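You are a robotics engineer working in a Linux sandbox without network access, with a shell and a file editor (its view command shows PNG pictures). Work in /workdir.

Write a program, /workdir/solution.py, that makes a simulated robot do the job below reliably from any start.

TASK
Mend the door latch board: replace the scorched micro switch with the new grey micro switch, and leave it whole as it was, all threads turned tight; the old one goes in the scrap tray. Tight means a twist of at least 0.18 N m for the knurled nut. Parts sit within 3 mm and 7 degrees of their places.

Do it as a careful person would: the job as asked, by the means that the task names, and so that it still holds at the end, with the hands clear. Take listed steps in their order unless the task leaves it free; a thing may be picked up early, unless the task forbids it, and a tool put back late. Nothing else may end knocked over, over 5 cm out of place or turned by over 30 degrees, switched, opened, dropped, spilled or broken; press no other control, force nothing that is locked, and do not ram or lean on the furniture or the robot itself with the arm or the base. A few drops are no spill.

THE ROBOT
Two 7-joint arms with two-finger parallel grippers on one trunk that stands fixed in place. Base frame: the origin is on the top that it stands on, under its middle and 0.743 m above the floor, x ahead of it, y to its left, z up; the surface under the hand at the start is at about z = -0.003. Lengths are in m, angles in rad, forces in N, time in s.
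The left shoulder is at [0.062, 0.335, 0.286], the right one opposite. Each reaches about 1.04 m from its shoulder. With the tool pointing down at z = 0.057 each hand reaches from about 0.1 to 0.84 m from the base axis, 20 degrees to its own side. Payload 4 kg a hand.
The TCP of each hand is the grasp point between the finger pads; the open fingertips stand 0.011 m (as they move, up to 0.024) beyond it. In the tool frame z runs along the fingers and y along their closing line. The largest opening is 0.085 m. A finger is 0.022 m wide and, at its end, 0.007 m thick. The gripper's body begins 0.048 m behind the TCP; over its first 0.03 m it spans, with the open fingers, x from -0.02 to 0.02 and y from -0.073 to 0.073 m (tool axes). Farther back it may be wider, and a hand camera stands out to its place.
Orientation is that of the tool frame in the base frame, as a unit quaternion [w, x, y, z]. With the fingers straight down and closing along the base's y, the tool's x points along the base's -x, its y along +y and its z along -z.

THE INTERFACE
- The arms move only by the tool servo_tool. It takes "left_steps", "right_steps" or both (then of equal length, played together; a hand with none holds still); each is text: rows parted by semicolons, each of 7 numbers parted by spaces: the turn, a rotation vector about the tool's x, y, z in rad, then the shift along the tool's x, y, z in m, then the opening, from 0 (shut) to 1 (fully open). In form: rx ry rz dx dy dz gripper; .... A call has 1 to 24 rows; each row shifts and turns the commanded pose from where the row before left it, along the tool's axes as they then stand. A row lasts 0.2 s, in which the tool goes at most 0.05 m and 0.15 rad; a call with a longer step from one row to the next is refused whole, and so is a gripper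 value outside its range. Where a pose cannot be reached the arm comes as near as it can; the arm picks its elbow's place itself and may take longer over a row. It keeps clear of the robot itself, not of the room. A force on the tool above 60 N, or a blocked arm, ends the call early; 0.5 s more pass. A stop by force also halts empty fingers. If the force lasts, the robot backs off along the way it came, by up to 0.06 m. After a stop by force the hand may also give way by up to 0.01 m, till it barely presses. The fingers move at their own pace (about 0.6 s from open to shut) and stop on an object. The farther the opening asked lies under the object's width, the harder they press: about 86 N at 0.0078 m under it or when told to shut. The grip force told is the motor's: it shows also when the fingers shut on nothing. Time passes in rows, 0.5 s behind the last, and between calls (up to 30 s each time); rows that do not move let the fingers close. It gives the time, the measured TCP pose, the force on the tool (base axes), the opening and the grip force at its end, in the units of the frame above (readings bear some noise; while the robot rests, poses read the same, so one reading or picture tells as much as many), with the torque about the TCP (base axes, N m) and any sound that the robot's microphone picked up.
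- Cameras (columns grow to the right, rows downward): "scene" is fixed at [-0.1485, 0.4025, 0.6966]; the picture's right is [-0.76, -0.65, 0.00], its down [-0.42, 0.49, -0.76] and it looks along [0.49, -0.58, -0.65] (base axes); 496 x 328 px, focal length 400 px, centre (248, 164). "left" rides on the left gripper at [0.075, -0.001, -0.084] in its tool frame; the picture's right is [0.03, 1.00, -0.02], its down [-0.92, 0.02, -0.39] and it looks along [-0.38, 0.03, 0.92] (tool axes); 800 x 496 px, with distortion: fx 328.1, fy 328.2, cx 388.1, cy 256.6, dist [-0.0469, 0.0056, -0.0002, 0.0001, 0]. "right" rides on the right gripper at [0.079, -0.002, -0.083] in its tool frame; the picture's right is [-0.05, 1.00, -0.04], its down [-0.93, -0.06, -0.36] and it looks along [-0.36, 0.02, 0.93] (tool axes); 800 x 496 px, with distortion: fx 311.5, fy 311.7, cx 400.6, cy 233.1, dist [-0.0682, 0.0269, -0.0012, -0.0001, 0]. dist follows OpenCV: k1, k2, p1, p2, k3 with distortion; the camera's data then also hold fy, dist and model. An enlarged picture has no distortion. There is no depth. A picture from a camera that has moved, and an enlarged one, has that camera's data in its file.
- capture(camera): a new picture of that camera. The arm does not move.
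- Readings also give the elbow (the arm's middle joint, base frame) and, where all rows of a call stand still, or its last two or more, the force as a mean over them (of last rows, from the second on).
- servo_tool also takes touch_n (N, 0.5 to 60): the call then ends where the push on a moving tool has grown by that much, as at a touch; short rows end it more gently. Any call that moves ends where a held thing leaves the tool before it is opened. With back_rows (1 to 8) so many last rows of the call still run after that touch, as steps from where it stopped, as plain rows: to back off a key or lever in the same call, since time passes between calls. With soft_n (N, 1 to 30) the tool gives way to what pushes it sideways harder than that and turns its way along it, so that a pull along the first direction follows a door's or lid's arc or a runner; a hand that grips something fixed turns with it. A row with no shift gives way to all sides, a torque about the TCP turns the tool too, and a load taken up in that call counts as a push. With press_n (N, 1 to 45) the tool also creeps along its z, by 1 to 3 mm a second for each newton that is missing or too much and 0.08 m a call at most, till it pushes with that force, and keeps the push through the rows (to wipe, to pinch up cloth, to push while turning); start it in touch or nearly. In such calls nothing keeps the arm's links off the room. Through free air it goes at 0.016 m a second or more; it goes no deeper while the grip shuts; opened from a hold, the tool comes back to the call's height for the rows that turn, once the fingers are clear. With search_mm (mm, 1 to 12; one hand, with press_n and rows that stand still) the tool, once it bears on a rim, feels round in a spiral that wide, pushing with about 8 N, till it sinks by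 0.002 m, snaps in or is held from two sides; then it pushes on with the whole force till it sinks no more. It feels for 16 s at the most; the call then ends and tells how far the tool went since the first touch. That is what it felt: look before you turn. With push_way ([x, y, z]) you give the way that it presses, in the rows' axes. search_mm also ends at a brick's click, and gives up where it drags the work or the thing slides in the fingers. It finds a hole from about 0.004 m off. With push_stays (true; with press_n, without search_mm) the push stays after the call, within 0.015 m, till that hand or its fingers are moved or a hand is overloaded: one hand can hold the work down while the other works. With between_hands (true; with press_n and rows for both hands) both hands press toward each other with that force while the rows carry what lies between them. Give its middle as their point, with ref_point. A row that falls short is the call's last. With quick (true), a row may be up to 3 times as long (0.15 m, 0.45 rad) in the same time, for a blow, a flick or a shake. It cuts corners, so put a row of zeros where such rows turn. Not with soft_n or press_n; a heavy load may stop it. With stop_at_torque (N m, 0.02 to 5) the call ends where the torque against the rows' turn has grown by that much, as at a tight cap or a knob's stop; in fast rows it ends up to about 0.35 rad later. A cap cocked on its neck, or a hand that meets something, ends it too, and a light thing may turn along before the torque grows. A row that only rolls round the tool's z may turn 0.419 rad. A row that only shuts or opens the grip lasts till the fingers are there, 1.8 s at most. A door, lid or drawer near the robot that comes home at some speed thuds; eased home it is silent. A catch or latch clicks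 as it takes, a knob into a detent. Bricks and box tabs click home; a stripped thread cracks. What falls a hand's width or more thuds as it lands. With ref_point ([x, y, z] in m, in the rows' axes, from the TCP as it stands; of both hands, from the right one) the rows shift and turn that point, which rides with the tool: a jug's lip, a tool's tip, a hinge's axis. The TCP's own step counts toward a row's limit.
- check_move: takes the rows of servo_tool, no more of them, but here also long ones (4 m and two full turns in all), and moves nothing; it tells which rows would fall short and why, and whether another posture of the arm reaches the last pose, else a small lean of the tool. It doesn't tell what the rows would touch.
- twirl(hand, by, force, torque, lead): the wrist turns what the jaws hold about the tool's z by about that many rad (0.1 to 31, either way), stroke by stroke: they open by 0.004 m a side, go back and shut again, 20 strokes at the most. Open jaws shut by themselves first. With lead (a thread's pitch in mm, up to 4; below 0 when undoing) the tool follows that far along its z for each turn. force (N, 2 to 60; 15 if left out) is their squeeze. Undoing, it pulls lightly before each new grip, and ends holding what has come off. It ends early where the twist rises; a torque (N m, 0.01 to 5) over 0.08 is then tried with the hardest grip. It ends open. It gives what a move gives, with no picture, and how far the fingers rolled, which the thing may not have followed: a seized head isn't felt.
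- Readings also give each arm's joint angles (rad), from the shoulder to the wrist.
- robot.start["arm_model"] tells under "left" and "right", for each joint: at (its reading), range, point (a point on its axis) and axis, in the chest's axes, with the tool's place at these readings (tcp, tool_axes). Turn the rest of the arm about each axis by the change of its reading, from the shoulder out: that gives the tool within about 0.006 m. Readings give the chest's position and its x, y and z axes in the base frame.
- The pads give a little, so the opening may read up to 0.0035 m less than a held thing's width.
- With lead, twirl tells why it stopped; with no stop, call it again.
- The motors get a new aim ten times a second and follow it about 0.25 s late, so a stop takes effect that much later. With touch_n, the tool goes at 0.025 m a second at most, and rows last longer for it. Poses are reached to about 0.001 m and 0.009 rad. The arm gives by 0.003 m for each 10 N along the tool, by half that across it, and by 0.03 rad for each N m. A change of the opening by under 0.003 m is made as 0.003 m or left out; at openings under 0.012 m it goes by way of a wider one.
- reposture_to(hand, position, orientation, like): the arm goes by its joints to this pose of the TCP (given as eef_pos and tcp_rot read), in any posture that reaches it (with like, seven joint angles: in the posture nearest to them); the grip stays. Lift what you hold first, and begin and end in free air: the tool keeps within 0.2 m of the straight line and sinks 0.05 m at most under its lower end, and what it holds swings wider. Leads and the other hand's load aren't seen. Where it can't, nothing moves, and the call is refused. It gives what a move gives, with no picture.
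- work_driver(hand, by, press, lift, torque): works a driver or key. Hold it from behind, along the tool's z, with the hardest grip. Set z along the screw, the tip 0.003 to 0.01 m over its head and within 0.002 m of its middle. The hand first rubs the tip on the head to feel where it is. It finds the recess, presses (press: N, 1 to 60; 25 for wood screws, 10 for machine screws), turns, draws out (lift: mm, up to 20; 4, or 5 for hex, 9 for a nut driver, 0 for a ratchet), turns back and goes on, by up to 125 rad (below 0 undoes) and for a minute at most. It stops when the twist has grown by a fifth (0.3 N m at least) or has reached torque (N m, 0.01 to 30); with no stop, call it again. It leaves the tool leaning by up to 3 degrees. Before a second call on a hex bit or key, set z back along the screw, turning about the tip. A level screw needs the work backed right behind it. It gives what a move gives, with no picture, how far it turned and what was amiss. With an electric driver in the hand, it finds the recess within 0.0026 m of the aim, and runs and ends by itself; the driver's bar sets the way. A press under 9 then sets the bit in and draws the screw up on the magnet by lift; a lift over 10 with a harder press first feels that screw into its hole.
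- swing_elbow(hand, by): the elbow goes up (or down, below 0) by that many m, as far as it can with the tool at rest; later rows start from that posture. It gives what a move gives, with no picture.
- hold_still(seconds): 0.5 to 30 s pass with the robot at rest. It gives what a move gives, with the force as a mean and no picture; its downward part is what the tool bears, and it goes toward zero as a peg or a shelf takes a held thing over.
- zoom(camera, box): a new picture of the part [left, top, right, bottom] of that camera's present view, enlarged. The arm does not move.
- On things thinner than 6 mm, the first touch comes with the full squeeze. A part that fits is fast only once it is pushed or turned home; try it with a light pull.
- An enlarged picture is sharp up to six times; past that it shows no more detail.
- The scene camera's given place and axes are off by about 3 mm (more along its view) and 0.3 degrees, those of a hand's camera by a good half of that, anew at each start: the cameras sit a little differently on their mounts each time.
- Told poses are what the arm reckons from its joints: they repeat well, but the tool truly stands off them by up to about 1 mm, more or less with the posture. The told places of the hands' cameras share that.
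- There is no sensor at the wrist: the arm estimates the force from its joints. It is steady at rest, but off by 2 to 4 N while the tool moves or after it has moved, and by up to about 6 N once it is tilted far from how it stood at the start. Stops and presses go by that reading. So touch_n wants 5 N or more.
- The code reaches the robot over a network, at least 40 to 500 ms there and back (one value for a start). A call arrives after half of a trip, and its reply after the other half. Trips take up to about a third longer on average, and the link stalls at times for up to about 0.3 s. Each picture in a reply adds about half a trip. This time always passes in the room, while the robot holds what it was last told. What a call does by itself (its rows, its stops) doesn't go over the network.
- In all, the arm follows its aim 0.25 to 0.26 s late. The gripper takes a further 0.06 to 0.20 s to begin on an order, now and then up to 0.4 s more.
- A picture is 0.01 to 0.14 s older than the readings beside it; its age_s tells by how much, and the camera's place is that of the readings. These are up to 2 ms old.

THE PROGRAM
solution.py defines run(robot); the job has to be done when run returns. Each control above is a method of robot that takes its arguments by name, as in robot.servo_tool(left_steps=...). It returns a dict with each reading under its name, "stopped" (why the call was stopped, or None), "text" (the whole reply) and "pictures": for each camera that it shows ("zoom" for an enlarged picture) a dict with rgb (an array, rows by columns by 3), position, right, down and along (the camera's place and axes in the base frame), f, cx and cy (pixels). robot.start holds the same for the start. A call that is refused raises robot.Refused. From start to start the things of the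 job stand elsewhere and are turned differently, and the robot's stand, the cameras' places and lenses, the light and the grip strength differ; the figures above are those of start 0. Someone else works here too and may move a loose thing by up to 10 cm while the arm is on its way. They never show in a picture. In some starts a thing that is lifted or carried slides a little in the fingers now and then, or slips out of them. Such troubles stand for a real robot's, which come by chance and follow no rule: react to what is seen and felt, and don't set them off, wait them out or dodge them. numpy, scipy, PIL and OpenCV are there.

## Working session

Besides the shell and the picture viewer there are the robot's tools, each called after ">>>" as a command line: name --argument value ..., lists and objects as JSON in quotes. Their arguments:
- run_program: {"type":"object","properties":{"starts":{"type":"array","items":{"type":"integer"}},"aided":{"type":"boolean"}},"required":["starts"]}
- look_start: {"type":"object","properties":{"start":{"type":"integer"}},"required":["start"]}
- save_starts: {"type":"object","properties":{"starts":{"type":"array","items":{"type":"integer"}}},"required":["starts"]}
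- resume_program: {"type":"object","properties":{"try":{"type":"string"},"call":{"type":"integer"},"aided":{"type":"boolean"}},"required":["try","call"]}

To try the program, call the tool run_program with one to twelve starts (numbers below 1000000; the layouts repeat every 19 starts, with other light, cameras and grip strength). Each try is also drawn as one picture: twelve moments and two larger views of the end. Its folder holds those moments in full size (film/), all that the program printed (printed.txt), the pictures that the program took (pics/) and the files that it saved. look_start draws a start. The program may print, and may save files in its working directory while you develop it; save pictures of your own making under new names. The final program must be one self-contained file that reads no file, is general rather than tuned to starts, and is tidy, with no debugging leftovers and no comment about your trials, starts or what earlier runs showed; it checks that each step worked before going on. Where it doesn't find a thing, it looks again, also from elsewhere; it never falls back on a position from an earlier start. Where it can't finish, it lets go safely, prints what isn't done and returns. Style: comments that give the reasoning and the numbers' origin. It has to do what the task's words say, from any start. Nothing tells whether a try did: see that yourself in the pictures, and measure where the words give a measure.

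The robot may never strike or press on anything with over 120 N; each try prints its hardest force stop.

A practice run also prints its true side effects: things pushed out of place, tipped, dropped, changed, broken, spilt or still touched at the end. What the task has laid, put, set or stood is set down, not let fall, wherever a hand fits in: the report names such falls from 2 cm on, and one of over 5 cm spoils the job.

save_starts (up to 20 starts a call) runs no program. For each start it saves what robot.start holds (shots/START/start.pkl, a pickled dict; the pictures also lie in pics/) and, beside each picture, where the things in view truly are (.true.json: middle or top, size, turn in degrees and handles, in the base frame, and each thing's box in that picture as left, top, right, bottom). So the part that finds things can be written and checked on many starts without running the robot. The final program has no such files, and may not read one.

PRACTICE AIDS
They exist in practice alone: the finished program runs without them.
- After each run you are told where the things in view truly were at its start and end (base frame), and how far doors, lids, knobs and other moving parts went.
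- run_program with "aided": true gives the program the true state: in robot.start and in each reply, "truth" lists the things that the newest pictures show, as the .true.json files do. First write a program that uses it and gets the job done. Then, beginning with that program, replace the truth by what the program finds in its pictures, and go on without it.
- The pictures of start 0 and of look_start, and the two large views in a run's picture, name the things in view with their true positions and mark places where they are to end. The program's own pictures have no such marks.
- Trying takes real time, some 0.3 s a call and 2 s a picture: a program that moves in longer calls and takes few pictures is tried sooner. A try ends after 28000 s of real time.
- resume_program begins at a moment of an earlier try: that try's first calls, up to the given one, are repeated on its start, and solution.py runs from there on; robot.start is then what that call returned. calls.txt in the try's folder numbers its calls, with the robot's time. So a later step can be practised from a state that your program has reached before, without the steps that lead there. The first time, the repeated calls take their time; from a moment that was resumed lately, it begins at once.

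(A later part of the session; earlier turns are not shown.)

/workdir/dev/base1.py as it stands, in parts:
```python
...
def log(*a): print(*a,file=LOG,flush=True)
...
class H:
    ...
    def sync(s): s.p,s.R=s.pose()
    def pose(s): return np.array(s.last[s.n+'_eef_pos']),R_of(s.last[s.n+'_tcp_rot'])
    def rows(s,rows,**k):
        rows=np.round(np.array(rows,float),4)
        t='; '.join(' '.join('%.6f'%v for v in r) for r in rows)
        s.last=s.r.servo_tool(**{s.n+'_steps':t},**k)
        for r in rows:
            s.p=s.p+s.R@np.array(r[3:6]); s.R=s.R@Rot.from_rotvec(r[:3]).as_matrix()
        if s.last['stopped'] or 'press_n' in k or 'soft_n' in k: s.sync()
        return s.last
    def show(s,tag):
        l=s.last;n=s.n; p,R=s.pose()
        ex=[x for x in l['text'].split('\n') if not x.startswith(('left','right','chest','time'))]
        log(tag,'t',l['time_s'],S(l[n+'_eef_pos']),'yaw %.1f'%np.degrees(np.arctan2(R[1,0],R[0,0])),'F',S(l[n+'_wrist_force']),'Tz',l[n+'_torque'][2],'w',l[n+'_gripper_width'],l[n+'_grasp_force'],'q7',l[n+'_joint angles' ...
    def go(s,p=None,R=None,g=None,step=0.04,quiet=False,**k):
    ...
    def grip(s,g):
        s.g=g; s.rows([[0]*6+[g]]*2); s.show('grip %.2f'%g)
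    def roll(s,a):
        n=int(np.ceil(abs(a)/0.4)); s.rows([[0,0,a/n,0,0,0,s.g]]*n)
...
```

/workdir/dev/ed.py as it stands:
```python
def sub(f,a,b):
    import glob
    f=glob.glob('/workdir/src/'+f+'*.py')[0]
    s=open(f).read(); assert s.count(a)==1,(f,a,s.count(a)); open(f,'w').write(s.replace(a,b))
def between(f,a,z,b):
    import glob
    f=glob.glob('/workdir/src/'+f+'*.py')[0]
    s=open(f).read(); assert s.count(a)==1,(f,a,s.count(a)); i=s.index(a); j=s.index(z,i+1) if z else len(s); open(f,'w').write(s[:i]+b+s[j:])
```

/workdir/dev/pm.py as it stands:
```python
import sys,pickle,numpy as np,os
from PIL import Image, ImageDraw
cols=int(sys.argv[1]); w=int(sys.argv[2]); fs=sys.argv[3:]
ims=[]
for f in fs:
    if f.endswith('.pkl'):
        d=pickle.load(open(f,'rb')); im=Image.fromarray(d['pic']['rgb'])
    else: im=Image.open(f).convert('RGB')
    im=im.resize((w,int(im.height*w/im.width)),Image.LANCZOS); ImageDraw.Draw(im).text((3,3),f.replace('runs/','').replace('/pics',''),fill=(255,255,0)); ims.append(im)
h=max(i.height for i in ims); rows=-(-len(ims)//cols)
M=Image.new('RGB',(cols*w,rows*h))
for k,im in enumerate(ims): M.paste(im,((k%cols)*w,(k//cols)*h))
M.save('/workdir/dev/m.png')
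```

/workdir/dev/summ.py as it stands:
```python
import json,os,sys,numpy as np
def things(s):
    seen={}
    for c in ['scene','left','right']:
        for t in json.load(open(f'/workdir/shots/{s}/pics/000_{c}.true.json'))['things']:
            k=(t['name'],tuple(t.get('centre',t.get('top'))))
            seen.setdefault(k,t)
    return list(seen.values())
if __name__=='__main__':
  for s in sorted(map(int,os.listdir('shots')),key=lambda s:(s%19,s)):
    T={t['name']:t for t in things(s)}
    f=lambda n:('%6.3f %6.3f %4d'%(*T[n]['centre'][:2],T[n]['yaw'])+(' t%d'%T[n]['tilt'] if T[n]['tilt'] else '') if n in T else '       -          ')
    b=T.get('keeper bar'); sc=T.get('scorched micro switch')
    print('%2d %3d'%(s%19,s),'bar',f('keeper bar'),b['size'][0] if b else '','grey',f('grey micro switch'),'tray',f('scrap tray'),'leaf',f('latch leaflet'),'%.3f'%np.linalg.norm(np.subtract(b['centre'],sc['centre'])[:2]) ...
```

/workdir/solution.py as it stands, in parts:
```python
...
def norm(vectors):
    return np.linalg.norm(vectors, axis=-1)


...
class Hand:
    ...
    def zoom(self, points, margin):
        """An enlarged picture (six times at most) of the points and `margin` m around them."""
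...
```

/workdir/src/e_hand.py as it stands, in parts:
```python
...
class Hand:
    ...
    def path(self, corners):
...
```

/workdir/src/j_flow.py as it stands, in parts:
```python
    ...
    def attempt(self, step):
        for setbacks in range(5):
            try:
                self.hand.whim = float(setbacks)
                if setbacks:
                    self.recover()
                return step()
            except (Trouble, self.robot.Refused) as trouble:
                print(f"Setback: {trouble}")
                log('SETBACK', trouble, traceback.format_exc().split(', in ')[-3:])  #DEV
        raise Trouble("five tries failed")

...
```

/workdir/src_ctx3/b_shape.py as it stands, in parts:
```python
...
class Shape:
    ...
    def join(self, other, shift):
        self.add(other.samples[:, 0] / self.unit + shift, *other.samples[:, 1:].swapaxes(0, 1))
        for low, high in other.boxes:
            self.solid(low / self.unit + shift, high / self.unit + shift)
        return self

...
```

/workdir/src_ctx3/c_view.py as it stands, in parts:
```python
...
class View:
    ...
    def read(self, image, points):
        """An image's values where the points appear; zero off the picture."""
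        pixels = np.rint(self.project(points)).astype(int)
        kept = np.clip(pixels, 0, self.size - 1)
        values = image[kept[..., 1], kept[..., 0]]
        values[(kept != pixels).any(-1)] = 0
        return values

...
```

```bash
cd /workdir; python3 - <<'EOF'
exec(open('/workdir/dev/ed.py').read())
sub('j',"traceback.format_exc().split(', in ')[-3:])","'>'.join(f.name for f in traceback.extract_tb(trouble.__traceback__)))")
EOF
grep -n -B14 Traceback runs/017_start63/log.txt | head -16 | cut -c1-230; echo; grep -n -B12 Traceback runs/017_start71/log.txt | head -13 | cut -c1-230; echo; for s in 62 58; do grep "stroke\|on stud\|twirl\|bare\|lowered\|search\|home cost\|check" runs/017_start$s/log.txt | cut -c1-250; echo; done
```

```text
247-260 t428 servo l 2 0.31  [275 143.1 25.7] F [1.1 -1.4 1.1] Tz 0.23 w 0.0265 0.1 q3,7 [0.09 -0.17] el [0.22 0.18 0.64] 
248-261 t430 servo l 4 0.31  [274.1 143.3 55.9] F [-0.4 -1.3 -0.5] Tz -0.07 w 0.0265 0.1 q3,7 [0.15 -0.2] el [0.19 0.2 0.66] 
249-    sight scorched switch score 0.75 [0.278 0.142 -0.001] [-0.62 -0.31 1.67] ERR [-1.1 -0.1 -2.5] yaw 163.0/163.0 tilt 0.0/0
250-263 check left hand would fall short: row 14, 15, 16, 17 (row 14: the arm would meet the other arm; short by 0.024 m and 0.017 rad; another posture of the arm reaches the last pose)
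251-    go_over 19 36 cost 14.05 gap [0.014] route gap 0.01035 top 0.38 [0.624 -1.703 0.053 -1.7 0.389 -0.051]
252-265 t436 servo l 24 0.54  [119.7 -39.3 380] F [1.2 0 1.8] Tz 0.07 w 0.0465 0.0 q3,7 [-0.13 -0.17] el [0.08 0.28 0.7] 
253-266 t442 servo l 24 0.54  [45.8 -202.8 379.5] F [-0.2 -0.1 -1.1] Tz -0.02 w 0.0465 0.1 q3,7 [-0.4 1.39] el [0.05 0.1 0.64] 
254-267 t446 servo l 16 0.54  [-22.7 -288.1 52.3] F [1.4 -0.4 1.5] Tz 0.06 w 0.0465 0.1 q3,7 [-0.42 1.08] el [0.02 -0.03 0.5] 
255-    sight new switch score 0.98 [-0.015 -0.295 -0.003] [0.54 -0.44 -0.06] ERR [0.7 -0.1 -0.3] yaw 75.2/75.0 tilt 0.0/0
256-269 t447 servo l 2 0.54  [-22 -289 36.8] F [0.4 -1.3 -0.2] Tz 0.04 w 0.0465 0.0 q3,7 [-0.41 1.06] el [0.02 -0.04 0.49] 
257-270 t449 servo l 5 0.54 {'touch_n': 8} [-22.2 -289.1 22.3] F [2 -0.3 0.2] Tz 0.02 w 0.0465 0.1 q3,7 [-0.4 1.05] el [0.01 -0.04 0.48] 
258-271 t450 servo l 2 0.32  [-22.2 -289.2 22.7] F [1.9 -0.3 0.4] Tz 0.02 w 0.0345 32.7 q3,7 [-0.4 1.05] el [0.01 -0.04 0.48] 
259-272 t452 servo l 4 0.32 {'touch_n': 20} [-22 -289.8 32.3] F [2.2 -0.1 -1.3] Tz -0.18 w 0.0345 33.1 q3,7 [-0.41 1.06] el [0.01 -0.04 0.48] 
260-273 t453 servo l 3 0.32  [-22.5 -289.2 52.5] F [0.8 -0.4 -2.4] Tz -0.14 w 0.0265 6.7 q3,7 [-0.42 1.08] el [0.02 -0.03 0.5] 
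261:Traceback (most recent call last):
--

213-226 t372 servo l 5 0.31 {'touch_n': 8} [447.8 50.3 39.4] F [0.2 0.3 0.5] Tz 0.03 w 0.0265 0.1 q3,7 [-0.36 0.6] el [0.33 0.22 0.59] 
214-227 t374 servo l 2 0.09  [447.9 50.2 39.3] F [0.2 0.2 0.3] Tz 0.03 w 0.0148 47.1 q3,7 [-0.36 0.6] el [0.33 0.22 0.59] 
215-228 t375 servo l 4 0.09 {'touch_n': 20} [447.6 50 48.3] F [0.5 1.1 -0.6] Tz -0.23 w 0.0148 47.4 q3,7 [-0.36 0.61] el [0.33 0.22 0.59] 
216-229 t377 servo l 3 0.09  [447.7 50.5 68.6] F [-0.4 0.9 -2.8] Tz -0.25 w 0.0148 48.0 q3,7 [-0.38 0.62] el [0.32 0.23 0.6] 
217-    held scorched switch score 0.88 [0.447 0.047 0.043] [-0.55 -0.03 -0.4] [0 0 0] ERR [0.4 -0.1 -0.6] yaw 90.9/91.0 tilt 0.1/0
218-    go_over 1 12 cost 0.01508 gap [0.036] route gap 0.035 top 0.1088 [0.759 -0.464 0.109 -0.614 -0.002 -0.163]
219-232 t380 servo l 15 0.09  [738.4 -10.4 109.4] F [-0.1 1.8 0.8] Tz -0.09 w 0.0148 48.0 q3,7 [-0.26 0.56] el [0.42 0.17 0.43] 
220-    sight scrap tray score 0.98 [0.74 -0.011 -0.001] [-0.31 0.39 -0.34] ERR [0.8 -0.6 0.3] yaw 178.2/178.0 tilt 0.0/0
221-    held scorched switch score 0.89 [0.744 -0.016 0.084] [0.03 -0.03 -0.04] [-0 -0 0] ERR [0.7 -0.2 -0.7] yaw 118.4/118.0 tilt 9.5/10
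222-235 t382 servo l 5 0.09  [737.9 -10.1 50.8] F [-0.5 0.4 0.7] Tz 0.05 w 0.0148 47.5 q3,7 [-0.25 0.55] el [0.43 0.17 0.41] 
223-236 t383 servo l 2 0.09  [738 -10.1 51.3] F [-0.5 0.4 0.6] Tz 0.05 w 0.0148 47.8 q3,7 [-0.25 0.55] el [0.43 0.17 0.41] 
224-237 t387 servo l 14 0.09 {'touch_n': 8} [739.4 -9.8 29.8] F [-2.1 0.9 7.4] Tz 0.05 w 0.0148 48.0 q3,7 [-0.25 0.55] el [0.43 0.18 0.4] 
225:Traceback (most recent call last):

    stroke 0 [-3.245 0.555]
    on stud first nut score 0.78 [0.161 -0.111 0.035] [-0.04 -0.58 2.37] ERR [0 -0.4 1.1] yaw -91.2/132.0 tilt 0.0/0
    bare? 15 0
    lowered [0.519 -0.04 -0.511]
    stroke -0.16 [-0.415 0.985]
    on stud second nut score 0.93 [0.157 -0.288 0.033] [-0.03 0.14 0.46] ERR [0.3 0.4 0.2] yaw -91.2/-91.0 tilt 0.0/0
    bare? 17 0
    lowered [-0.125 -0.693 0.026]
    bare? 3 0
    lowered [0.031 -0.35 0.724]
    lowered [0.595 -0.557 -1.158]
    home cost 0
    lowered [-0.083 -0.541 0.622]
    home cost 0.1854
    lowered [0.178 -0.327 0.484]
    home cost 0
    lowered [-0.528 -0.101 -0.811]
    home cost 0
    lowered [0.025 0.118 -0.3]
    stroke -0.16 [-0.415 0.985]
    on stud second nut score 0.87 [0.157 -0.288 0.039] [0.08 0.11 5.58] ERR [0.4 0.3 0.3] yaw -91.2/141.0 tilt 0.0/0
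636 t1104 twirl l 1  {'by': 1.4000000000000004, 'torque': 0.5, 'lead': 0.8} [160.2 -284.9 70] F [0.7 -0.6 0.6] Tz -0.03 w 0.0388 0.1 q3,7 [0.05 -1.95] el [0.13 0.01 0.55] ['fingers rolled: 0.017', 'strokes: 2', 'stopped: the twist at the wrist rose t
639 t1118 twirl l 1  {'by': 1.4000000000000004, 'torque': 0.5, 'lead': 0.8} [159.9 -284.5 70.1] F [0.6 -1.6 0.6] Tz 0.01 w 0.0396 0.0 q3,7 [0.07 -1.99] el [0.13 0.01 0.55] ['fingers rolled: 0.017', 'strokes: 2', 'stopped: the twist at the wrist rose 
    on stud second nut score 0.91 [0.158 -0.288 0.034] [0.24 -0.05 0.74] ERR [0.5 0.2 0.5] yaw -91.2/152.0 tilt 0.0/0
    stroke 0 [-3.245 0.555]
    on stud first nut score 0.87 [0.161 -0.111 0.039] [0.03 -0.48 5.87] ERR [0.1 -0.3 0.6] yaw -91.2/59.0 tilt 0.0/0
723 t1292 twirl l 1  {'by': 1.5, 'torque': 0.5, 'lead': 0.8} [161.1 -112 70] F [1.6 -1.6 0.1] Tz -0.03 w 0.0396 0.0 q3,7 [0.47 0.15] el [0.04 0.06 0.61] ['fingers rolled: 0.401', 'strokes: 2', 'stopped: the twist at the wrist rose to the torque asked
726 t1306 twirl l 1  {'by': 1.5, 'torque': 0.5, 'lead': 0.8} [160.9 -111.6 69.8] F [2.6 -0.6 -0.9] Tz -0.02 w 0.0396 0.0 q3,7 [0.62 -0.22] el [0.02 0.06 0.6] ['fingers rolled: 0.017', 'strokes: 2', 'stopped: the twist at the wrist rose to the torque 
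    on stud first nut score 0.79 [0.161 -0.111 0.034] [0.03 -0.55 0.83] ERR [0.1 -0.4 0.6] yaw -91.2/72.0 tilt 0.0/0

    stroke 0 [-3.098 0.702]
    on stud first nut score 0.89 [0.224 -0.089 0.025] [-0.12 0.14 -0.14] ERR [-0 -0.1 -0.3] yaw -86.5/-86.0 tilt 0.0/0
    bare? 14 0
    lowered [0.009 0.427 -0.523]
    stroke 0 [-3.677 -0.477]
    on stud second nut score 0.90 [0.233 -0.243 0.025] [-0.21 0.6 -0.07] ERR [0.4 0.3 -0.2] yaw -86.5/-86.0 tilt 0.0/0
    bare? 14 0
    lowered [0.225 -0.85 -0.045]
    bare? 8 0
    lowered [0.034 -0.412 0.692]
    lowered [0.088 -0.533 2.175]
    home cost 0
    lowered [-0.027 -0.506 0.745]
    home cost 0
    lowered [0.365 -0.069 0.512]
    home cost 0
    lowered [-0.006 -0.037 2.911]
318 t532 servo l 3 0.18 {'press_n': 12, 'search_mm': 3} [224.6 -89.7 60.2] F [-5 4.5 9.7] Tz -0.04 w 0.0227 22.7 q3,7 [0.02 -0.01] el [0.16 0.09 0.62] ['the left tool went since the first touch: [0.0002, 0.0006, -0.0038]']
    searched -3.6
    home cost 0
    lowered [0.448 -1.106 3.93]
338 t564 servo l 3 0.18 {'press_n': 12, 'search_mm': 3} [233.9 -243.1 59.7] F [-0.5 -1.3 0.2] Tz -0.12 w 0.0224 21.7 q3,7 [0.03 -0.13] el [0.16 0.01 0.54] ['the left tool went since the first touch: [-0.0012, 0.0032, -0.0047]', 'stopped in row 3 (lef
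    searched -4.8
    stroke 0 [-3.677 -0.477]
    on stud second nut score 0.90 [0.233 -0.243 0.03] [-0.2 0.56 5.13] ERR [0.5 0.3 -0] yaw -86.5/46.0 tilt 0.0/0
424 t732 twirl l 1  {'by': 1.5, 'torque': 0.5, 'lead': 0.8} [233.4 -242.7 60.2] F [0.5 0.4 -0.3] Tz 0.01 w 0.0343 0.0 q3,7 [0.61 0.86] el [0.07 -0.02 0.52] ['fingers rolled: 0.175', 'strokes: 2', 'stopped: the twist at the wrist rose to the torque as
427 t751 twirl l 1  {'by': 1.5, 'torque': 0.5, 'lead': 0.8} [233.9 -242.1 60.7] F [0.5 -0.1 0.4] Tz -0.04 w 0.0343 0.0 q3,7 [0.47 1.02] el [0.09 -0.01 0.53] ['fingers rolled: 1.169', 'strokes: 2', 'stopped: the twist at the wrist rose to the torque a
    on stud second nut score 0.92 [0.233 -0.243 0.025] [-0.26 0.46 0.25] ERR [0.4 0.2 0.1] yaw -86.5/33.0 tilt 0.0/0
    stroke 0 [-3.098 0.702]
    on stud first nut score 0.91 [0.224 -0.089 0.03] [-0.07 0.11 5.23] ERR [0 -0.1 0.1] yaw -86.5/39.0 tilt 0.0/0
507 t913 twirl l 1  {'by': 1.5, 'torque': 0.5, 'lead': 0.8} [224.5 -89.3 60.5] F [-1.3 -0.2 0] Tz -0.04 w 0.0343 0.1 q3,7 [0.39 -0.19] el [0.1 0.07 0.61] ['fingers rolled: 0.017', 'strokes: 2', 'stopped: the twist at the wrist rose to the torque aske
510 t927 twirl l 1  {'by': 1.5, 'torque': 0.5, 'lead': 0.8} [223.4 -88.6 60.8] F [0.5 0.5 0.4] Tz -0.03 w 0.0356 0.0 q3,7 [0.35 -0.15] el [0.1 0.07 0.61] ['fingers rolled: 0.017', 'strokes: 2', 'stopped: the twist at the wrist rose to the torque aske
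    on stud first nut score 0.88 [0.224 -0.089 0.025] [-0.26 0.12 -0.22] ERR [-0.1 -0.1 -0.4] yaw -86.5/30.0 tilt 0.0/0
```

```bash
cd /workdir && grep -A12 "^308 \|^330 " runs/017_start58/log.txt | cut -c1-330 | sed 's/q3,7.*el \[[^]]*\]//' | head -32; grep "^5[2-6] \|^35[0-9] \|^41[5-9] \|^42[0-3] " runs/017_start58/log.txt | sed 's/q3,7.*el \[[^]]*\]//' | cut -c1-150;  grep "held" runs/017_start*/log.txt | sed 's/runs.017_start//; s/.log.txt: *held//' | awk '{print}' | cut -c1-150 | head -60 | sed 's/\[0\.[0-9]* [-0-9. ]*\] //; s/yaw.*tilt//'
```

```text
308 t506 servo l 3 0.18 {'touch_n': 20} [180.3 -19 34.8] F [-0.7 -0.2 -0.1] Tz -0.05 w 0.0232 29.1  
309 t507 servo l 4 0.18  [180.6 -19 54.8] F [0.4 -0.2 0.2] Tz -0.1 w 0.0232 29.0  
    held first nut score 0.87 [0.18 -0.018 0.024] [-0.68 -0.06 0.25] [-0 -0 -0] ERR [0.1 -0.1 -0.3] yaw 108.8/29.0 tilt 0.0/0
    home cost 0
    go_over 9 16 cost 0.008518 gap [0.035] route gap 0.035 top 0.102 [0.451 -1.198 0.091 0.081 0 -0]
312 t510 servo l 7 0.18  [224.6 -90.1 90.5] F [-0.9 0 -0.1] Tz 0.01 w 0.0232 29.0  
    board near first nut score 0.75 [0.229 -0.166 -0.004] [-0.06 0.14 -0.04] 
    held first nut score 0.95 [0.224 -0.09 0.06] [-0.09 -0.02 0.12] [0 0 0] ERR [0.2 0.4 -0.3] yaw 116.2/37.0 tilt 0.2/0
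315 t511 servo l 3 0.18  [224.4 -89.9 70.8] F [0.2 0.1 0] Tz -0.06 w 0.0232 28.9  
316 t512 servo l 2 0.18  [224.5 -90.1 71.1] F [0.1 0.1 0] Tz -0.06 w 0.0232 28.9  
317 t514 servo l 9 0.18 {'touch_n': 8} [224.5 -90.2 63.8] F [0.7 -0.6 -0.6] Tz -0.01 w 0.0232 29.3  ['TOUCH']
    lowered [-0.006 -0.037 2.911]
318 t532 servo l 3 0.18 {'press_n': 12, 'search_mm': 3} [224.6 -89.7 60.2] F [-5 4.5 9.7] Tz -0.04 w 0.0227 22.7  ['the left tool went since the first touch: [0.0002, 0.0006, -0.0038]']
52 t79 servo l 6 0.40  [224.2 -89.4 60.3] F [0.6 -0.3 1.5] Tz 0.06 w 0.0348 0.0  
53 t80 servo l 2 0.15  [223.9 -89 60.4] F [-1.3 1 0.4] Tz 0.17 w 0.0235 34.6  
54 t84 servo l 10 0.15  [224.1 -88.9 60.9] F [2.2 0.7 0.2] Tz -0.06 w 0.0235 35.1  
55 t85 servo l 2 0.36  [224 -88.9 60.9] F [0.2 0.7 0.5] Tz -0.06 w 0.0313 0.1  
56 t88 servo l 10 0.36  [224.4 -89.2 61.4] F [-0.2 0.3 0.1] Tz 0.04 w 0.0313 0.0  
350 t577 servo l 2 0.40  [232.9 -242.6 80.7] F [0.2 -0.1 1.2] Tz -0.06 w 0.0348 0.0  
352 t580 servo l 7 0.40  [232.7 -242.6 80.3] F [0.5 -0.4 0.5] Tz 0.06 w 0.0348 0.2  
353 t581 servo l 6 0.40  [233.2 -243 60.8] F [0.5 -0.5 1] Tz -0.13 w 0.0348 0.0  
354 t582 servo l 2 0.23  [233.4 -242.7 60.7] F [0.4 -0.6 0.7] Tz -0.09 w 0.0224 17.8  
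355 t586 servo l 9 0.23  [233.5 -242.8 60.1] F [-0.5 0.1 0.5] Tz -0.13 w 0.0224 17.9  
356 t587 servo l 2 0.36  [233.6 -242.9 60.2] F [0.5 0.5 0.5] Tz -0.1 w 0.0308 0.2  
357 t590 servo l 9 0.36  [232.8 -243.6 60.4] F [0.7 0.6 0.9] Tz -0.05 w 0.0308 0.1  
358 t591 servo l 2 0.36  [233.1 -243.5 60.1] F [0.4 0.1 -0.4] Tz -0.04 w 0.0308 0.1  
359 t592 servo l 2 0.23  [233.9 -242.9 60] F [0.2 -0.2 -0.4] Tz -0.05 w 0.0224 17.5  
415 t704 servo l 9 0.23  [233.5 -242.9 60.6] F [-0.6 0.2 0.8] Tz -0.08 w 0.0232 17.0  
416 t706 servo l 2 0.36  [233.5 -242.9 60.7] F [-0.7 -0.9 1.2] Tz -0.1 w 0.0313 0.0  
417 t709 servo l 9 0.36  [233.3 -242.8 60.6] F [0.3 0.1 0] Tz 0.03 w 0.0313 0.2  
418 t710 servo l 2 0.36  [233.2 -242.7 60.5] F [0.4 0.1 0] Tz 0.03 w 0.0313 0.1  
419 t711 servo l 2 0.23  [233.2 -242.8 60.6] F [0.1 -0.1 0.4] Tz 0.06 w 0.0227 17.4  
420 t715 servo l 9 0.23  [233.4 -242.7 61.1] F [0 1.3 2.7] Tz 0.01 w 0.0232 17.4  
421 t716 servo l 2 0.36  [233.4 -242.7 60.1] F [0.6 -0.9 0.9] Tz 0.02 w 0.0305 0.1  
422 t719 servo l 6 0.36  [233.5 -242.8 60.5] F [0.5 -0.2 -0.1] Tz -0.13 w 0.0305 0.1  
423 t720 servo l 2 0.36  [233.4 -242.7 60.3] F [0.3 0.2 0] Tz -0.05 w 0.0305 0.1  
58 first nut score 0.93 [-1.29 0.39 -0.57] [-0 -0.01 0] ERR [-0 -0.6 -1.3]  0.7/1
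58 first nut score 0.92 [-0.02 -0.01 -0.08] [0 -0.01 0] ERR [-0.1 -0.9 -1]  0.1/1
58 second nut score 0.88 [-1.13 0.07 -0.51] [0 -0.01 -0] ERR [-0.4 0.5 -0.6]  0.3/0
58 second nut score 0.86 [0.09 -0.01 -0.12] [0 0 -0] ERR [0.3 -0.7 -0.5]  0.2/0
58 keeper bar score 0.70 [-0.59 -0.05 -0.63] [-0.01 -0 0] ERR [0.5 -0.2 -1.2]  0.5/0
58 keeper bar score 0.63 [-0.04 0.07 -0.47] [-0 0 -0] ERR [0.2 0.4 -0.8]  0.2/0
58 scorched switch score 0.86 [-0.36 -0.06 0.12] [-0 0 -0] ERR [0.2 -0.5 -0.4]  0.2/0
58 scorched switch score 0.85 [-0.01 -0.01 0.02] [-0 -0 -0] ERR [0 -0.4 -0.3]  0.2/0
58 new switch score 0.92 [0.3 -0.02 0.11] [0 -0 -0] ERR [0.2 0.3 0.3]  0.0/0
58 new switch score 0.88 [0.04 0 0.07] [0 0.01 -0] ERR [0.5 0.1 0.1]  0.2/0
58 keeper bar score 0.68 [-0.56 0.18 -0.12] [-0 -0.01 -0] ERR [-0.2 0.3 -1.2]  0.3/0
58 keeper bar score 0.74 [0.07 0.01 -0.11] [-0.01 0 0] ERR [0.1 0.2 -0.7]  0.5/0
58 first nut score 0.87 [-0.68 -0.06 0.25] [-0 -0 -0] ERR [0.1 -0.1 -0.3]  0.0/0
58 first nut score 0.95 [-0.09 -0.02 0.12] [0 0 0] ERR [0.2 0.4 -0.3]  0.2/0
58 second nut score 0.85 [-0.73 0.02 0.33] [-0 -0.01 -0] ERR [0.5 -0 -0.9]  0.3/0
58 second nut score 0.92 [-0.2 0.05 0.23] [-0 -0 -0] ERR [-0.4 -0.2 -1.1]  0.3/0
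58/log.txt:338 t564 servo l 3 0.18 {'press_n': 12, 'search_mm': 3} [233.9 -243.1 59.7] F [-0.5 -1.3 0.2] Tz -0.12 w 0.0224 21.7 q3,7 el [
62 first nut score 0.93 [-1.27 0.01 -0.17] [-0 -0 -0] ERR [-0.4 -0.7 -0.2]  0.1/0
62 first nut score 0.89 [-0.18 -0.01 0.15] [0 -0 0] ERR [-0.3 0.4 -0.4]  0.4/0
62 second nut score 0.90 [-0.74 0.48 0.18] [0 -0 -0] ERR [0.2 -0.1 0.4]  0.2/0
62 second nut score 0.91 [-0.17 0.02 0.2] [0 -0 0] ERR [-0.6 0.1 -0.4]  0.1/0
62 keeper bar score 0.78 [-0.24 0.24 -0.29] [-0.01 -0 -0] ERR [0.1 0.8 -0]  0.4/0
62 keeper bar score 0.74 [0.15 0.05 -0.17] [-0 0 -0] ERR [0.8 1 -0.1]  0.3/0
62 scorched switch score 0.87 [-0.57 -0.01 -0] [0 -0 -0] ERR [-0 0.4 0.5]  0.0/0
62 scorched switch score 0.85 [-0.01 -0.01 -0.02] [0 -0 0] ERR [-0.2 0.2 -0.1]  0.2/0
62 new switch score 0.89 [-0.15 -0.15 -0.12] [0.02 0 -0] ERR [1.1 0.9 0.6]  1.3/0
62 new switch score 0.87 [-0.27 -0.04 0.36] [0.01 -0 0] ERR [0.5 0.5 0.2]  0.4/1
62 keeper bar score 0.86 [0.31 0.25 -0.39] [-0.01 -0 -0] ERR [0.9 0.6 -0.3]  0.4/0
62 keeper bar score 0.79 [-0.14 0.03 -0.26] [-0 0 0] ERR [0.8 0.3 0]  0.2/1
62 first nut score 0.89 [-0.45 0.06 0.15] [-0 -0 0] ERR [0.2 0.8 -0.2]  0.1/0
62 first nut score 0.87 [-0.1 0.03 0.13] [-0 0 -0] ERR [-0 0.5 0.2]  0.3/0
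62 second nut score 0.92 [-1.46 -0.01 0.04] [0 -0 0] ERR [-0.7 -0.1 -0.4]  0.1/0
62 second nut score 0.93 [-0.12 -0.03 0.14] [0 -0 0] ERR [-0.7 0.6 0.3]  0.1/0
63 first nut score 0.95 [-0.81 -0.06 0.47] [-0 0 -0] ERR [0 -0.3 -0.6]  0.2/0
63 first nut score 0.96 [-0.26 0 0.29] [-0 -0 -0] ERR [-0.7 -0 -0.9]  0.2/0
63 second nut score 0.86 [-0.77 -0.52 0.4] [-0 0 -0] ERR [-0.2 -0.7 -0.4]  0.3/0
63 second nut score 0.92 [-0.18 0.01 0.21] [-0 -0 0] ERR [-0.5 -0.1 -0.6]  0.2/0
63 keeper bar score 0.68 [-0.18 0.03 0.11] [-0 -0.01 0] ERR [0.2 0.2 -1.2]  0.3/0
63 keeper bar score 0.70 [0.21 0.08 0.71] [0 0.01 -0] ERR [0.4 0.4 -1.1]  0.5/0
63 scorched switch score 0.87 [-0.3 -0.05 -0.43] [0 -0 0] ERR [-0.2 -0.3 -0.9]  0.1/0
63 scorched switch score 0.82 [-0.02 0.03 0.01] [0 -0 -0] ERR [-0.7 -0.2 -0.9]  0.1/0
63/log.txt:    self.sight_held()
63/log.txt:  File "solution.py", line 1128, in sight_held
71 first nut score 0.91 [-0.68 0.18 0.5] [0 -0 0] ERR [0.3 -0.6 -0.9]  0.3/1
71 first nut score 0.94 [-0.21 0.02 0.19] [-0 -0.01 -0] ERR [0.9 -1.3 -1]  0.2/0
71 second nut score 0.90 [-0.2 -0.48 0.89] [-0 -0 -0] ERR [0.7 -0.9 -0.3]  0.3/0
71 second nut score 0.94 [-0.34 -0.03 0.39] [0 -0 -0] ERR [-0.2 -1.1 -0.8]  0.0/0
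71 keeper bar score 0.75 [-0.48 0.14 -0.21] [0 -0 -0] ERR [0.2 -0.3 -1.2]  0.3/0
71 keeper bar score 0.81 [0.23 -0.11 -0.44] [-0 0.01 0] ERR [0.5 -0.9 -1.8]  0.4/0
71 scorched switch score 0.88 [-0.55 -0.03 -0.4] [0 0 0] ERR [0.4 -0.1 -0.6]  0.1/0
71 scorched switch score 0.89 [0.03 -0.03 -0.04] [-0 -0 0] ERR [0.7 -0.2 -0.7]  9.5/10
```

```bash
cd /workdir && cat dev/base1.py | head -50; grep "^338 " runs/017_start58/log.txt | cut -c200-520; grep "^427 " runs/017_start58/log.txt | cut -c150-520; sed -n '425,430p' runs/017_start58/calls.txt | cut -c1-80
```

```text
import numpy as np, cv2, pickle
from scipy.spatial.transform import Rotation as Rot
LOG=open('log.txt','w')
def log(*a): print(*a,file=LOG,flush=True)
def R_of(q): return Rot.from_quat([q[1],q[2],q[3],q[0]]).as_matrix()
def q_of(R):
    q=Rot.from_matrix(R).as_quat(); return [float(q[3]),float(q[0]),float(q[1]),float(q[2])]
def down(yaw):
    c,s=np.cos(yaw),np.sin(yaw)
    x=np.array([c,s,0]); z=np.array([0,0,-1.]); return np.column_stack([x,np.cross(z,x),z])
def S(x): return str(x).replace(', ',',')
NP=[0]
class H:
    def __init__(s,robot,name):
        s.r=robot; s.n=name; s.last=robot.start; s.g=1.0; s.sync()
    def sync(s): s.p,s.R=s.pose()
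    def pose(s): return np.array(s.last[s.n+'_eef_pos']),R_of(s.last[s.n+'_tcp_rot'])
    def rows(s,rows,**k):
        rows=np.round(np.array(rows,float),4)
        t='; '.join(' '.join('%.6f'%v for v in r) for r in rows)
        s.last=s.r.servo_tool(**{s.n+'_steps':t},**k)
        for r in rows:
            s.p=s.p+s.R@np.array(r[3:6]); s.R=s.R@Rot.from_rotvec(r[:3]).as_matrix()
        if s.last['stopped'] or 'press_n' in k or 'soft_n' in k: s.sync()
        return s.last
    def show(s,tag):
        l=s.last;n=s.n; p,R=s.pose()
        ex=[x for x in l['text'].split('\n') if not x.startswith(('left','right','chest','time'))]
        log(tag,'t',l['time_s'],S(l[n+'_eef_pos']),'yaw %.1f'%np.degrees(np.arctan2(R[1,0],R[0,0])),'F',S(l[n+'_wrist_force']),'Tz',l[n+'_torque'][2],'w',l[n+'_gripper_width'],l[n+'_grasp_force'],'q7',l[n+'_joint angles'][6],ex or '')
    def go(s,p=None,R=None,g=None,step=0.04,quiet=False,**k):
        p0,R0=s.p,s.R; p=np.array(p0 if p is None else p,float)
        if R is None: R=R0
        if g is not None: s.g=g
        rv=Rot.from_matrix(R0.T@R).as_rotvec()
        n=int(max(1,np.ceil(np.linalg.norm(p-p0)/step),np.ceil(np.linalg.norm(rv)/0.14)))
        rows=[];Rc=R0
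        for i in range(n):
            rows.append([*(rv/n),*(Rc.T@(p-p0)/n),s.g]); Rc=Rc@Rot.from_rotvec(rv/n).as_matrix()
        for i in range(0,n,24):
            if s.rows(rows[i:i+24],**k)['stopped']: break
        if np.linalg.norm(s.pose()[0]-s.p)>0.008 or Rot.from_matrix(s.pose()[1].T@s.R).magnitude()>0.05: s.show('SHORT'); raise SystemError('short')
        if not quiet or s.last['stopped']: s.show('go '+S(np.round(p,4).tolist()))
        return s.last
    def grip(s,g):
        s.g=g; s.rows([[0]*6+[g]]*2); s.show('grip %.2f'%g)
    def roll(s,a):
        n=int(np.ceil(abs(a)/0.4)); s.rows([[0,0,a/n,0,0,0,s.g]]*n)
    def pic(s,tag,box=None,*names):
        r=s.r.zoom(camera=s.n,box=box) if box else s.r.capture(camera=s.n)
        NP[0]+=1
[-0.0012, 0.0032, -0.0047]', 'stopped in row 3 (left hand): it sank and bears again, or is held from two sides; the commanded pose is now the measured one']
1 0.53] ['fingers rolled: 1.169', 'strokes: 2', 'stopped: the twist at the wrist rose to the torque asked for']
425 733.0 s servo_tool
426 734.0 s servo_tool
427 751.1 s twirl
428 752.8 s servo_tool
429 754.4 s servo_tool
430 754.5 s zoom
```

```bash
cd /workdir && cat dev/base1.py > solution.py && cat >> solution.py <<'EOF'

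def run(robot):
    h=H(robot,'left')
    def ny():
        r=robot.zoom(camera='left',box=[200,200,600,448]); p=h.pose()[0]
        T=[t for t in r['truth'] if 'nut' in t['name']]
        return min(T,key=lambda t:np.linalg.norm(t['centre']-p))['yaw']
    log('yaw',ny()); h.grip(0)
    for k in range(5):
        o=[]
        for i in range(8):
            l=h.rows([[0,0,-0.05,0,0,0,0]]+[[0]*7]*2); o.append(l['left_torque'][2])
        log(o,'mean %.2f'%np.mean(o),ny())
    for k in range(8):
        o=[]
        for i in range(8):
            l=h.rows([[0,0,0.05,0,0,0,0]]+[[0]*7]*2); o.append(l['left_torque'][2])
        log(o,'mean %.2f'%np.mean(o),ny())
    h.grip(0.37); h.roll(-1.8)
    for T in (0.5,1.2):
        R0=h.R; p0=h.p
        h.last=robot.twirl(hand='left',by=1.5,torque=T,lead=0.8); h.sync(); h.show('twirl %s'%T); log(ny()); h.go(p0,R0,quiet=True)
EOF
```

```text
(no output)
```

>>> resume_program --try "017_start58" --call 427 --aided true

```text
start 58: the program ran to its end; ended at 909 s after 127 calls; force stops 0; side effects: the hand isn't clear of latch nut1; picture: runs/018_start58/film.png
truly, at the start (base frame, m): cam lever middle [0.264, -0.131, 0.017], turned -86.0 degrees; cam lever middle [0.269, -0.219, 0.017], turned -86.0 degrees; red micro switch middle [0.221, -0.122, 0.016], turned -176.0 degrees; grey micro switch middle [0.127, -0.244, 0.001], turned 37.0 degrees; blue micro switch middle [0.227, -0.212, 0.016], turned -176.0 degrees; keeper bar middle [0.228, -0.166, 0.029], turned -86.0 degrees; knurled nut middle [0.224, -0.089, 0.033], turned -86.0 degrees; knurled nut middle [0.233, -0.243, 0.033], turned -86.0 degrees; scorched micro switch middle [0.224, -0.167, 0.016], turned -176.0 degrees; latch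 scrap top [0.289, 0.103, 0.0], turned -85.0 degrees; travel mug middle [0.594, 0.09, 0.084], turned -101.0 degrees; cordless drill middle [0.151, -0.635, 0.107], turned -67.0 degrees; latch leaflet middle [0.468, -0.263, 0.134], turned -97.0 degrees; switch carton middle [0.543, 0.264, 0.03], turned -24.0 degrees; scrap tray middle [0.289, 0.103, 0.01], turned -85.0 degrees; cleaner bottle middle [0.375, 0.346, 0.122], turned -53.0 degrees
truly, at the end (base frame, m): cam lever middle [0.264, -0.131, 0.017], turned -86.0 degrees; cam lever middle [0.269, -0.219, 0.017], turned -86.0 degrees; grey micro switch middle [0.225, -0.168, 0.016], turned -177.0 degrees; blue micro switch middle [0.227, -0.212, 0.016], turned -176.0 degrees; keeper bar middle [0.228, -0.165, 0.029], turned -87.0 degrees; knurled nut middle [0.233, -0.243, 0.033], turned 23.0 degrees; scorched micro switch middle [0.292, 0.102, 0.005], turned -175.0 degrees; latch scrap top [0.289, 0.103, 0.0], turned -85.0 degrees; latch leaflet middle [0.468, -0.263, 0.134], turned -97.0 degrees; scrap tray middle [0.289, 0.103, 0.01], turned -85.0 degrees
```

```bash
cd /workdir && cat runs/018*/log.txt | cut -c1-330
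```

```text
yaw 33.0
grip 0.00 t 752.7 [0.2337,-0.242,0.0606] yaw -114.8 F [-0.1,0.2,1.7] Tz -0.07 w 0.0227 36.7 q7 1.018 
[-0.2, -0.3, -0.45, -0.57, -0.26, -0.05, -0.11, -0.11] mean -0.26 47.0
[-0.1, -0.29, -0.35, -0.34, -0.25, -0.1, -0.05, -0.16] mean -0.21 71.0
[-0.06, -0.11, -0.04, -0.13, -0.15, -0.15, -0.16, -0.11] mean -0.11 94.0
[-0.02, -0.09, -0.11, -0.07, -0.09, -0.01, -0.01, -0.08] mean -0.06 117.0
[-0.09, -0.05, -0.12, -0.03, 0.04, 0.09, 0.02, -0.03] mean -0.02 140.0
[-0.08, -0.06, -0.13, -0.09, 0.04, -0.11, -0.09, -0.03] mean -0.07 118.0
[0.04, 0.07, 0.1, -0.03, -0.03, -0.06, -0.11, -0.14] mean -0.02 95.0
[-0.04, 0.05, 0.02, 0.13, 0.06, 0.01, -0.11, 0.01] mean 0.02 74.0
[0.09, 0.02, 0.2, 0.08, 0.14, 0.05, 0.23, 0.33] mean 0.14 54.0
[0.18, 0.24, 0.25, 0.28, 0.26, 0.3, 0.28, 0.3] mean 0.26 35.0
[0.38, 0.32, 0.33, 0.15, 0.22, 0.11, 0.09, 0.13] mean 0.22 31.0
[0.16, 0.17, 0.11, 0.18, 0.29, 0.34, 0.32, 0.5] mean 0.26 28.0
[0.3, 0.2, 0.25, 0.2, 0.25, 0.23, 0.16, 0.12] mean 0.21 25.0
grip 0.37 t 883.0 [0.2335,-0.2429,0.0602] yaw 176.3 F [0.9,0.8,-0.1] Tz -0.01 w 0.0321 0.0 q7 2.035 
twirl 0.5 t 896.5 [0.2334,-0.2417,0.0609] yaw -86.4 F [-0.1,-0.1,0.1] Tz -0.06 w 0.0343 0.0 q7 0.721 ['fingers rolled: 0.017', 'strokes: 2', 'stopped: the twist at the wrist rose to the torque asked for']
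25.0
twirl 1.2 t 906.1 [0.2334,-0.243,0.0602] yaw -166.7 F [0.5,0.5,-0.2] Tz -0.11 w 0.034 0.1 q7 1.628 ['fingers rolled: 1.501', 'strokes: 2']
23.0
```

```bash
cd /workdir && python3 - <<'EOF'
import sys; sys.path.insert(0,'dev')
from summ import *
for s in (0,3,5,7,13):
    T=things(s); b=[t for t in T if t['name']=='keeper bar'][0]; k=b['size'][0]/0.18; a=np.radians(b['yaw']); R=np.array([[np.cos(a),np.sin(a),0],[-np.sin(a),np.cos(a),0],[0,0,1]])
    print(s,[(np.round(R@np.subtract(t['centre'],b['centre'])/k*1e3+[0,0,33.5]).tolist(),np.round(np.array(t['size'])/k*1e3).tolist()) for t in T if 'cam' in t['name']])
EOF
python3 dev/pm.py 2 700 runs/017_start62/o*held_second_nut.jpg runs/017_start58/o*_board.jpg
```

```text
0 [([-35.0, 40.0, 21.0], [38.0, 14.0, 12.0]), ([59.0, 40.0, 21.0], [38.0, 14.0, 12.0])]
3 [([-34.0, 40.0, 21.0], [39.0, 14.0, 12.0]), ([59.0, 39.0, 21.0], [39.0, 14.0, 12.0])]
5 [([-35.0, 40.0, 22.0], [39.0, 14.0, 12.0]), ([59.0, 40.0, 22.0], [39.0, 14.0, 12.0])]
7 [([-34.0, 40.0, 21.0], [38.0, 13.0, 11.0]), ([59.0, 40.0, 21.0], [38.0, 13.0, 11.0])]
13 [([-33.0, 40.0, 22.0], [38.0, 14.0, 12.0]), ([59.0, 39.0, 22.0], [38.0, 14.0, 12.0])]
```

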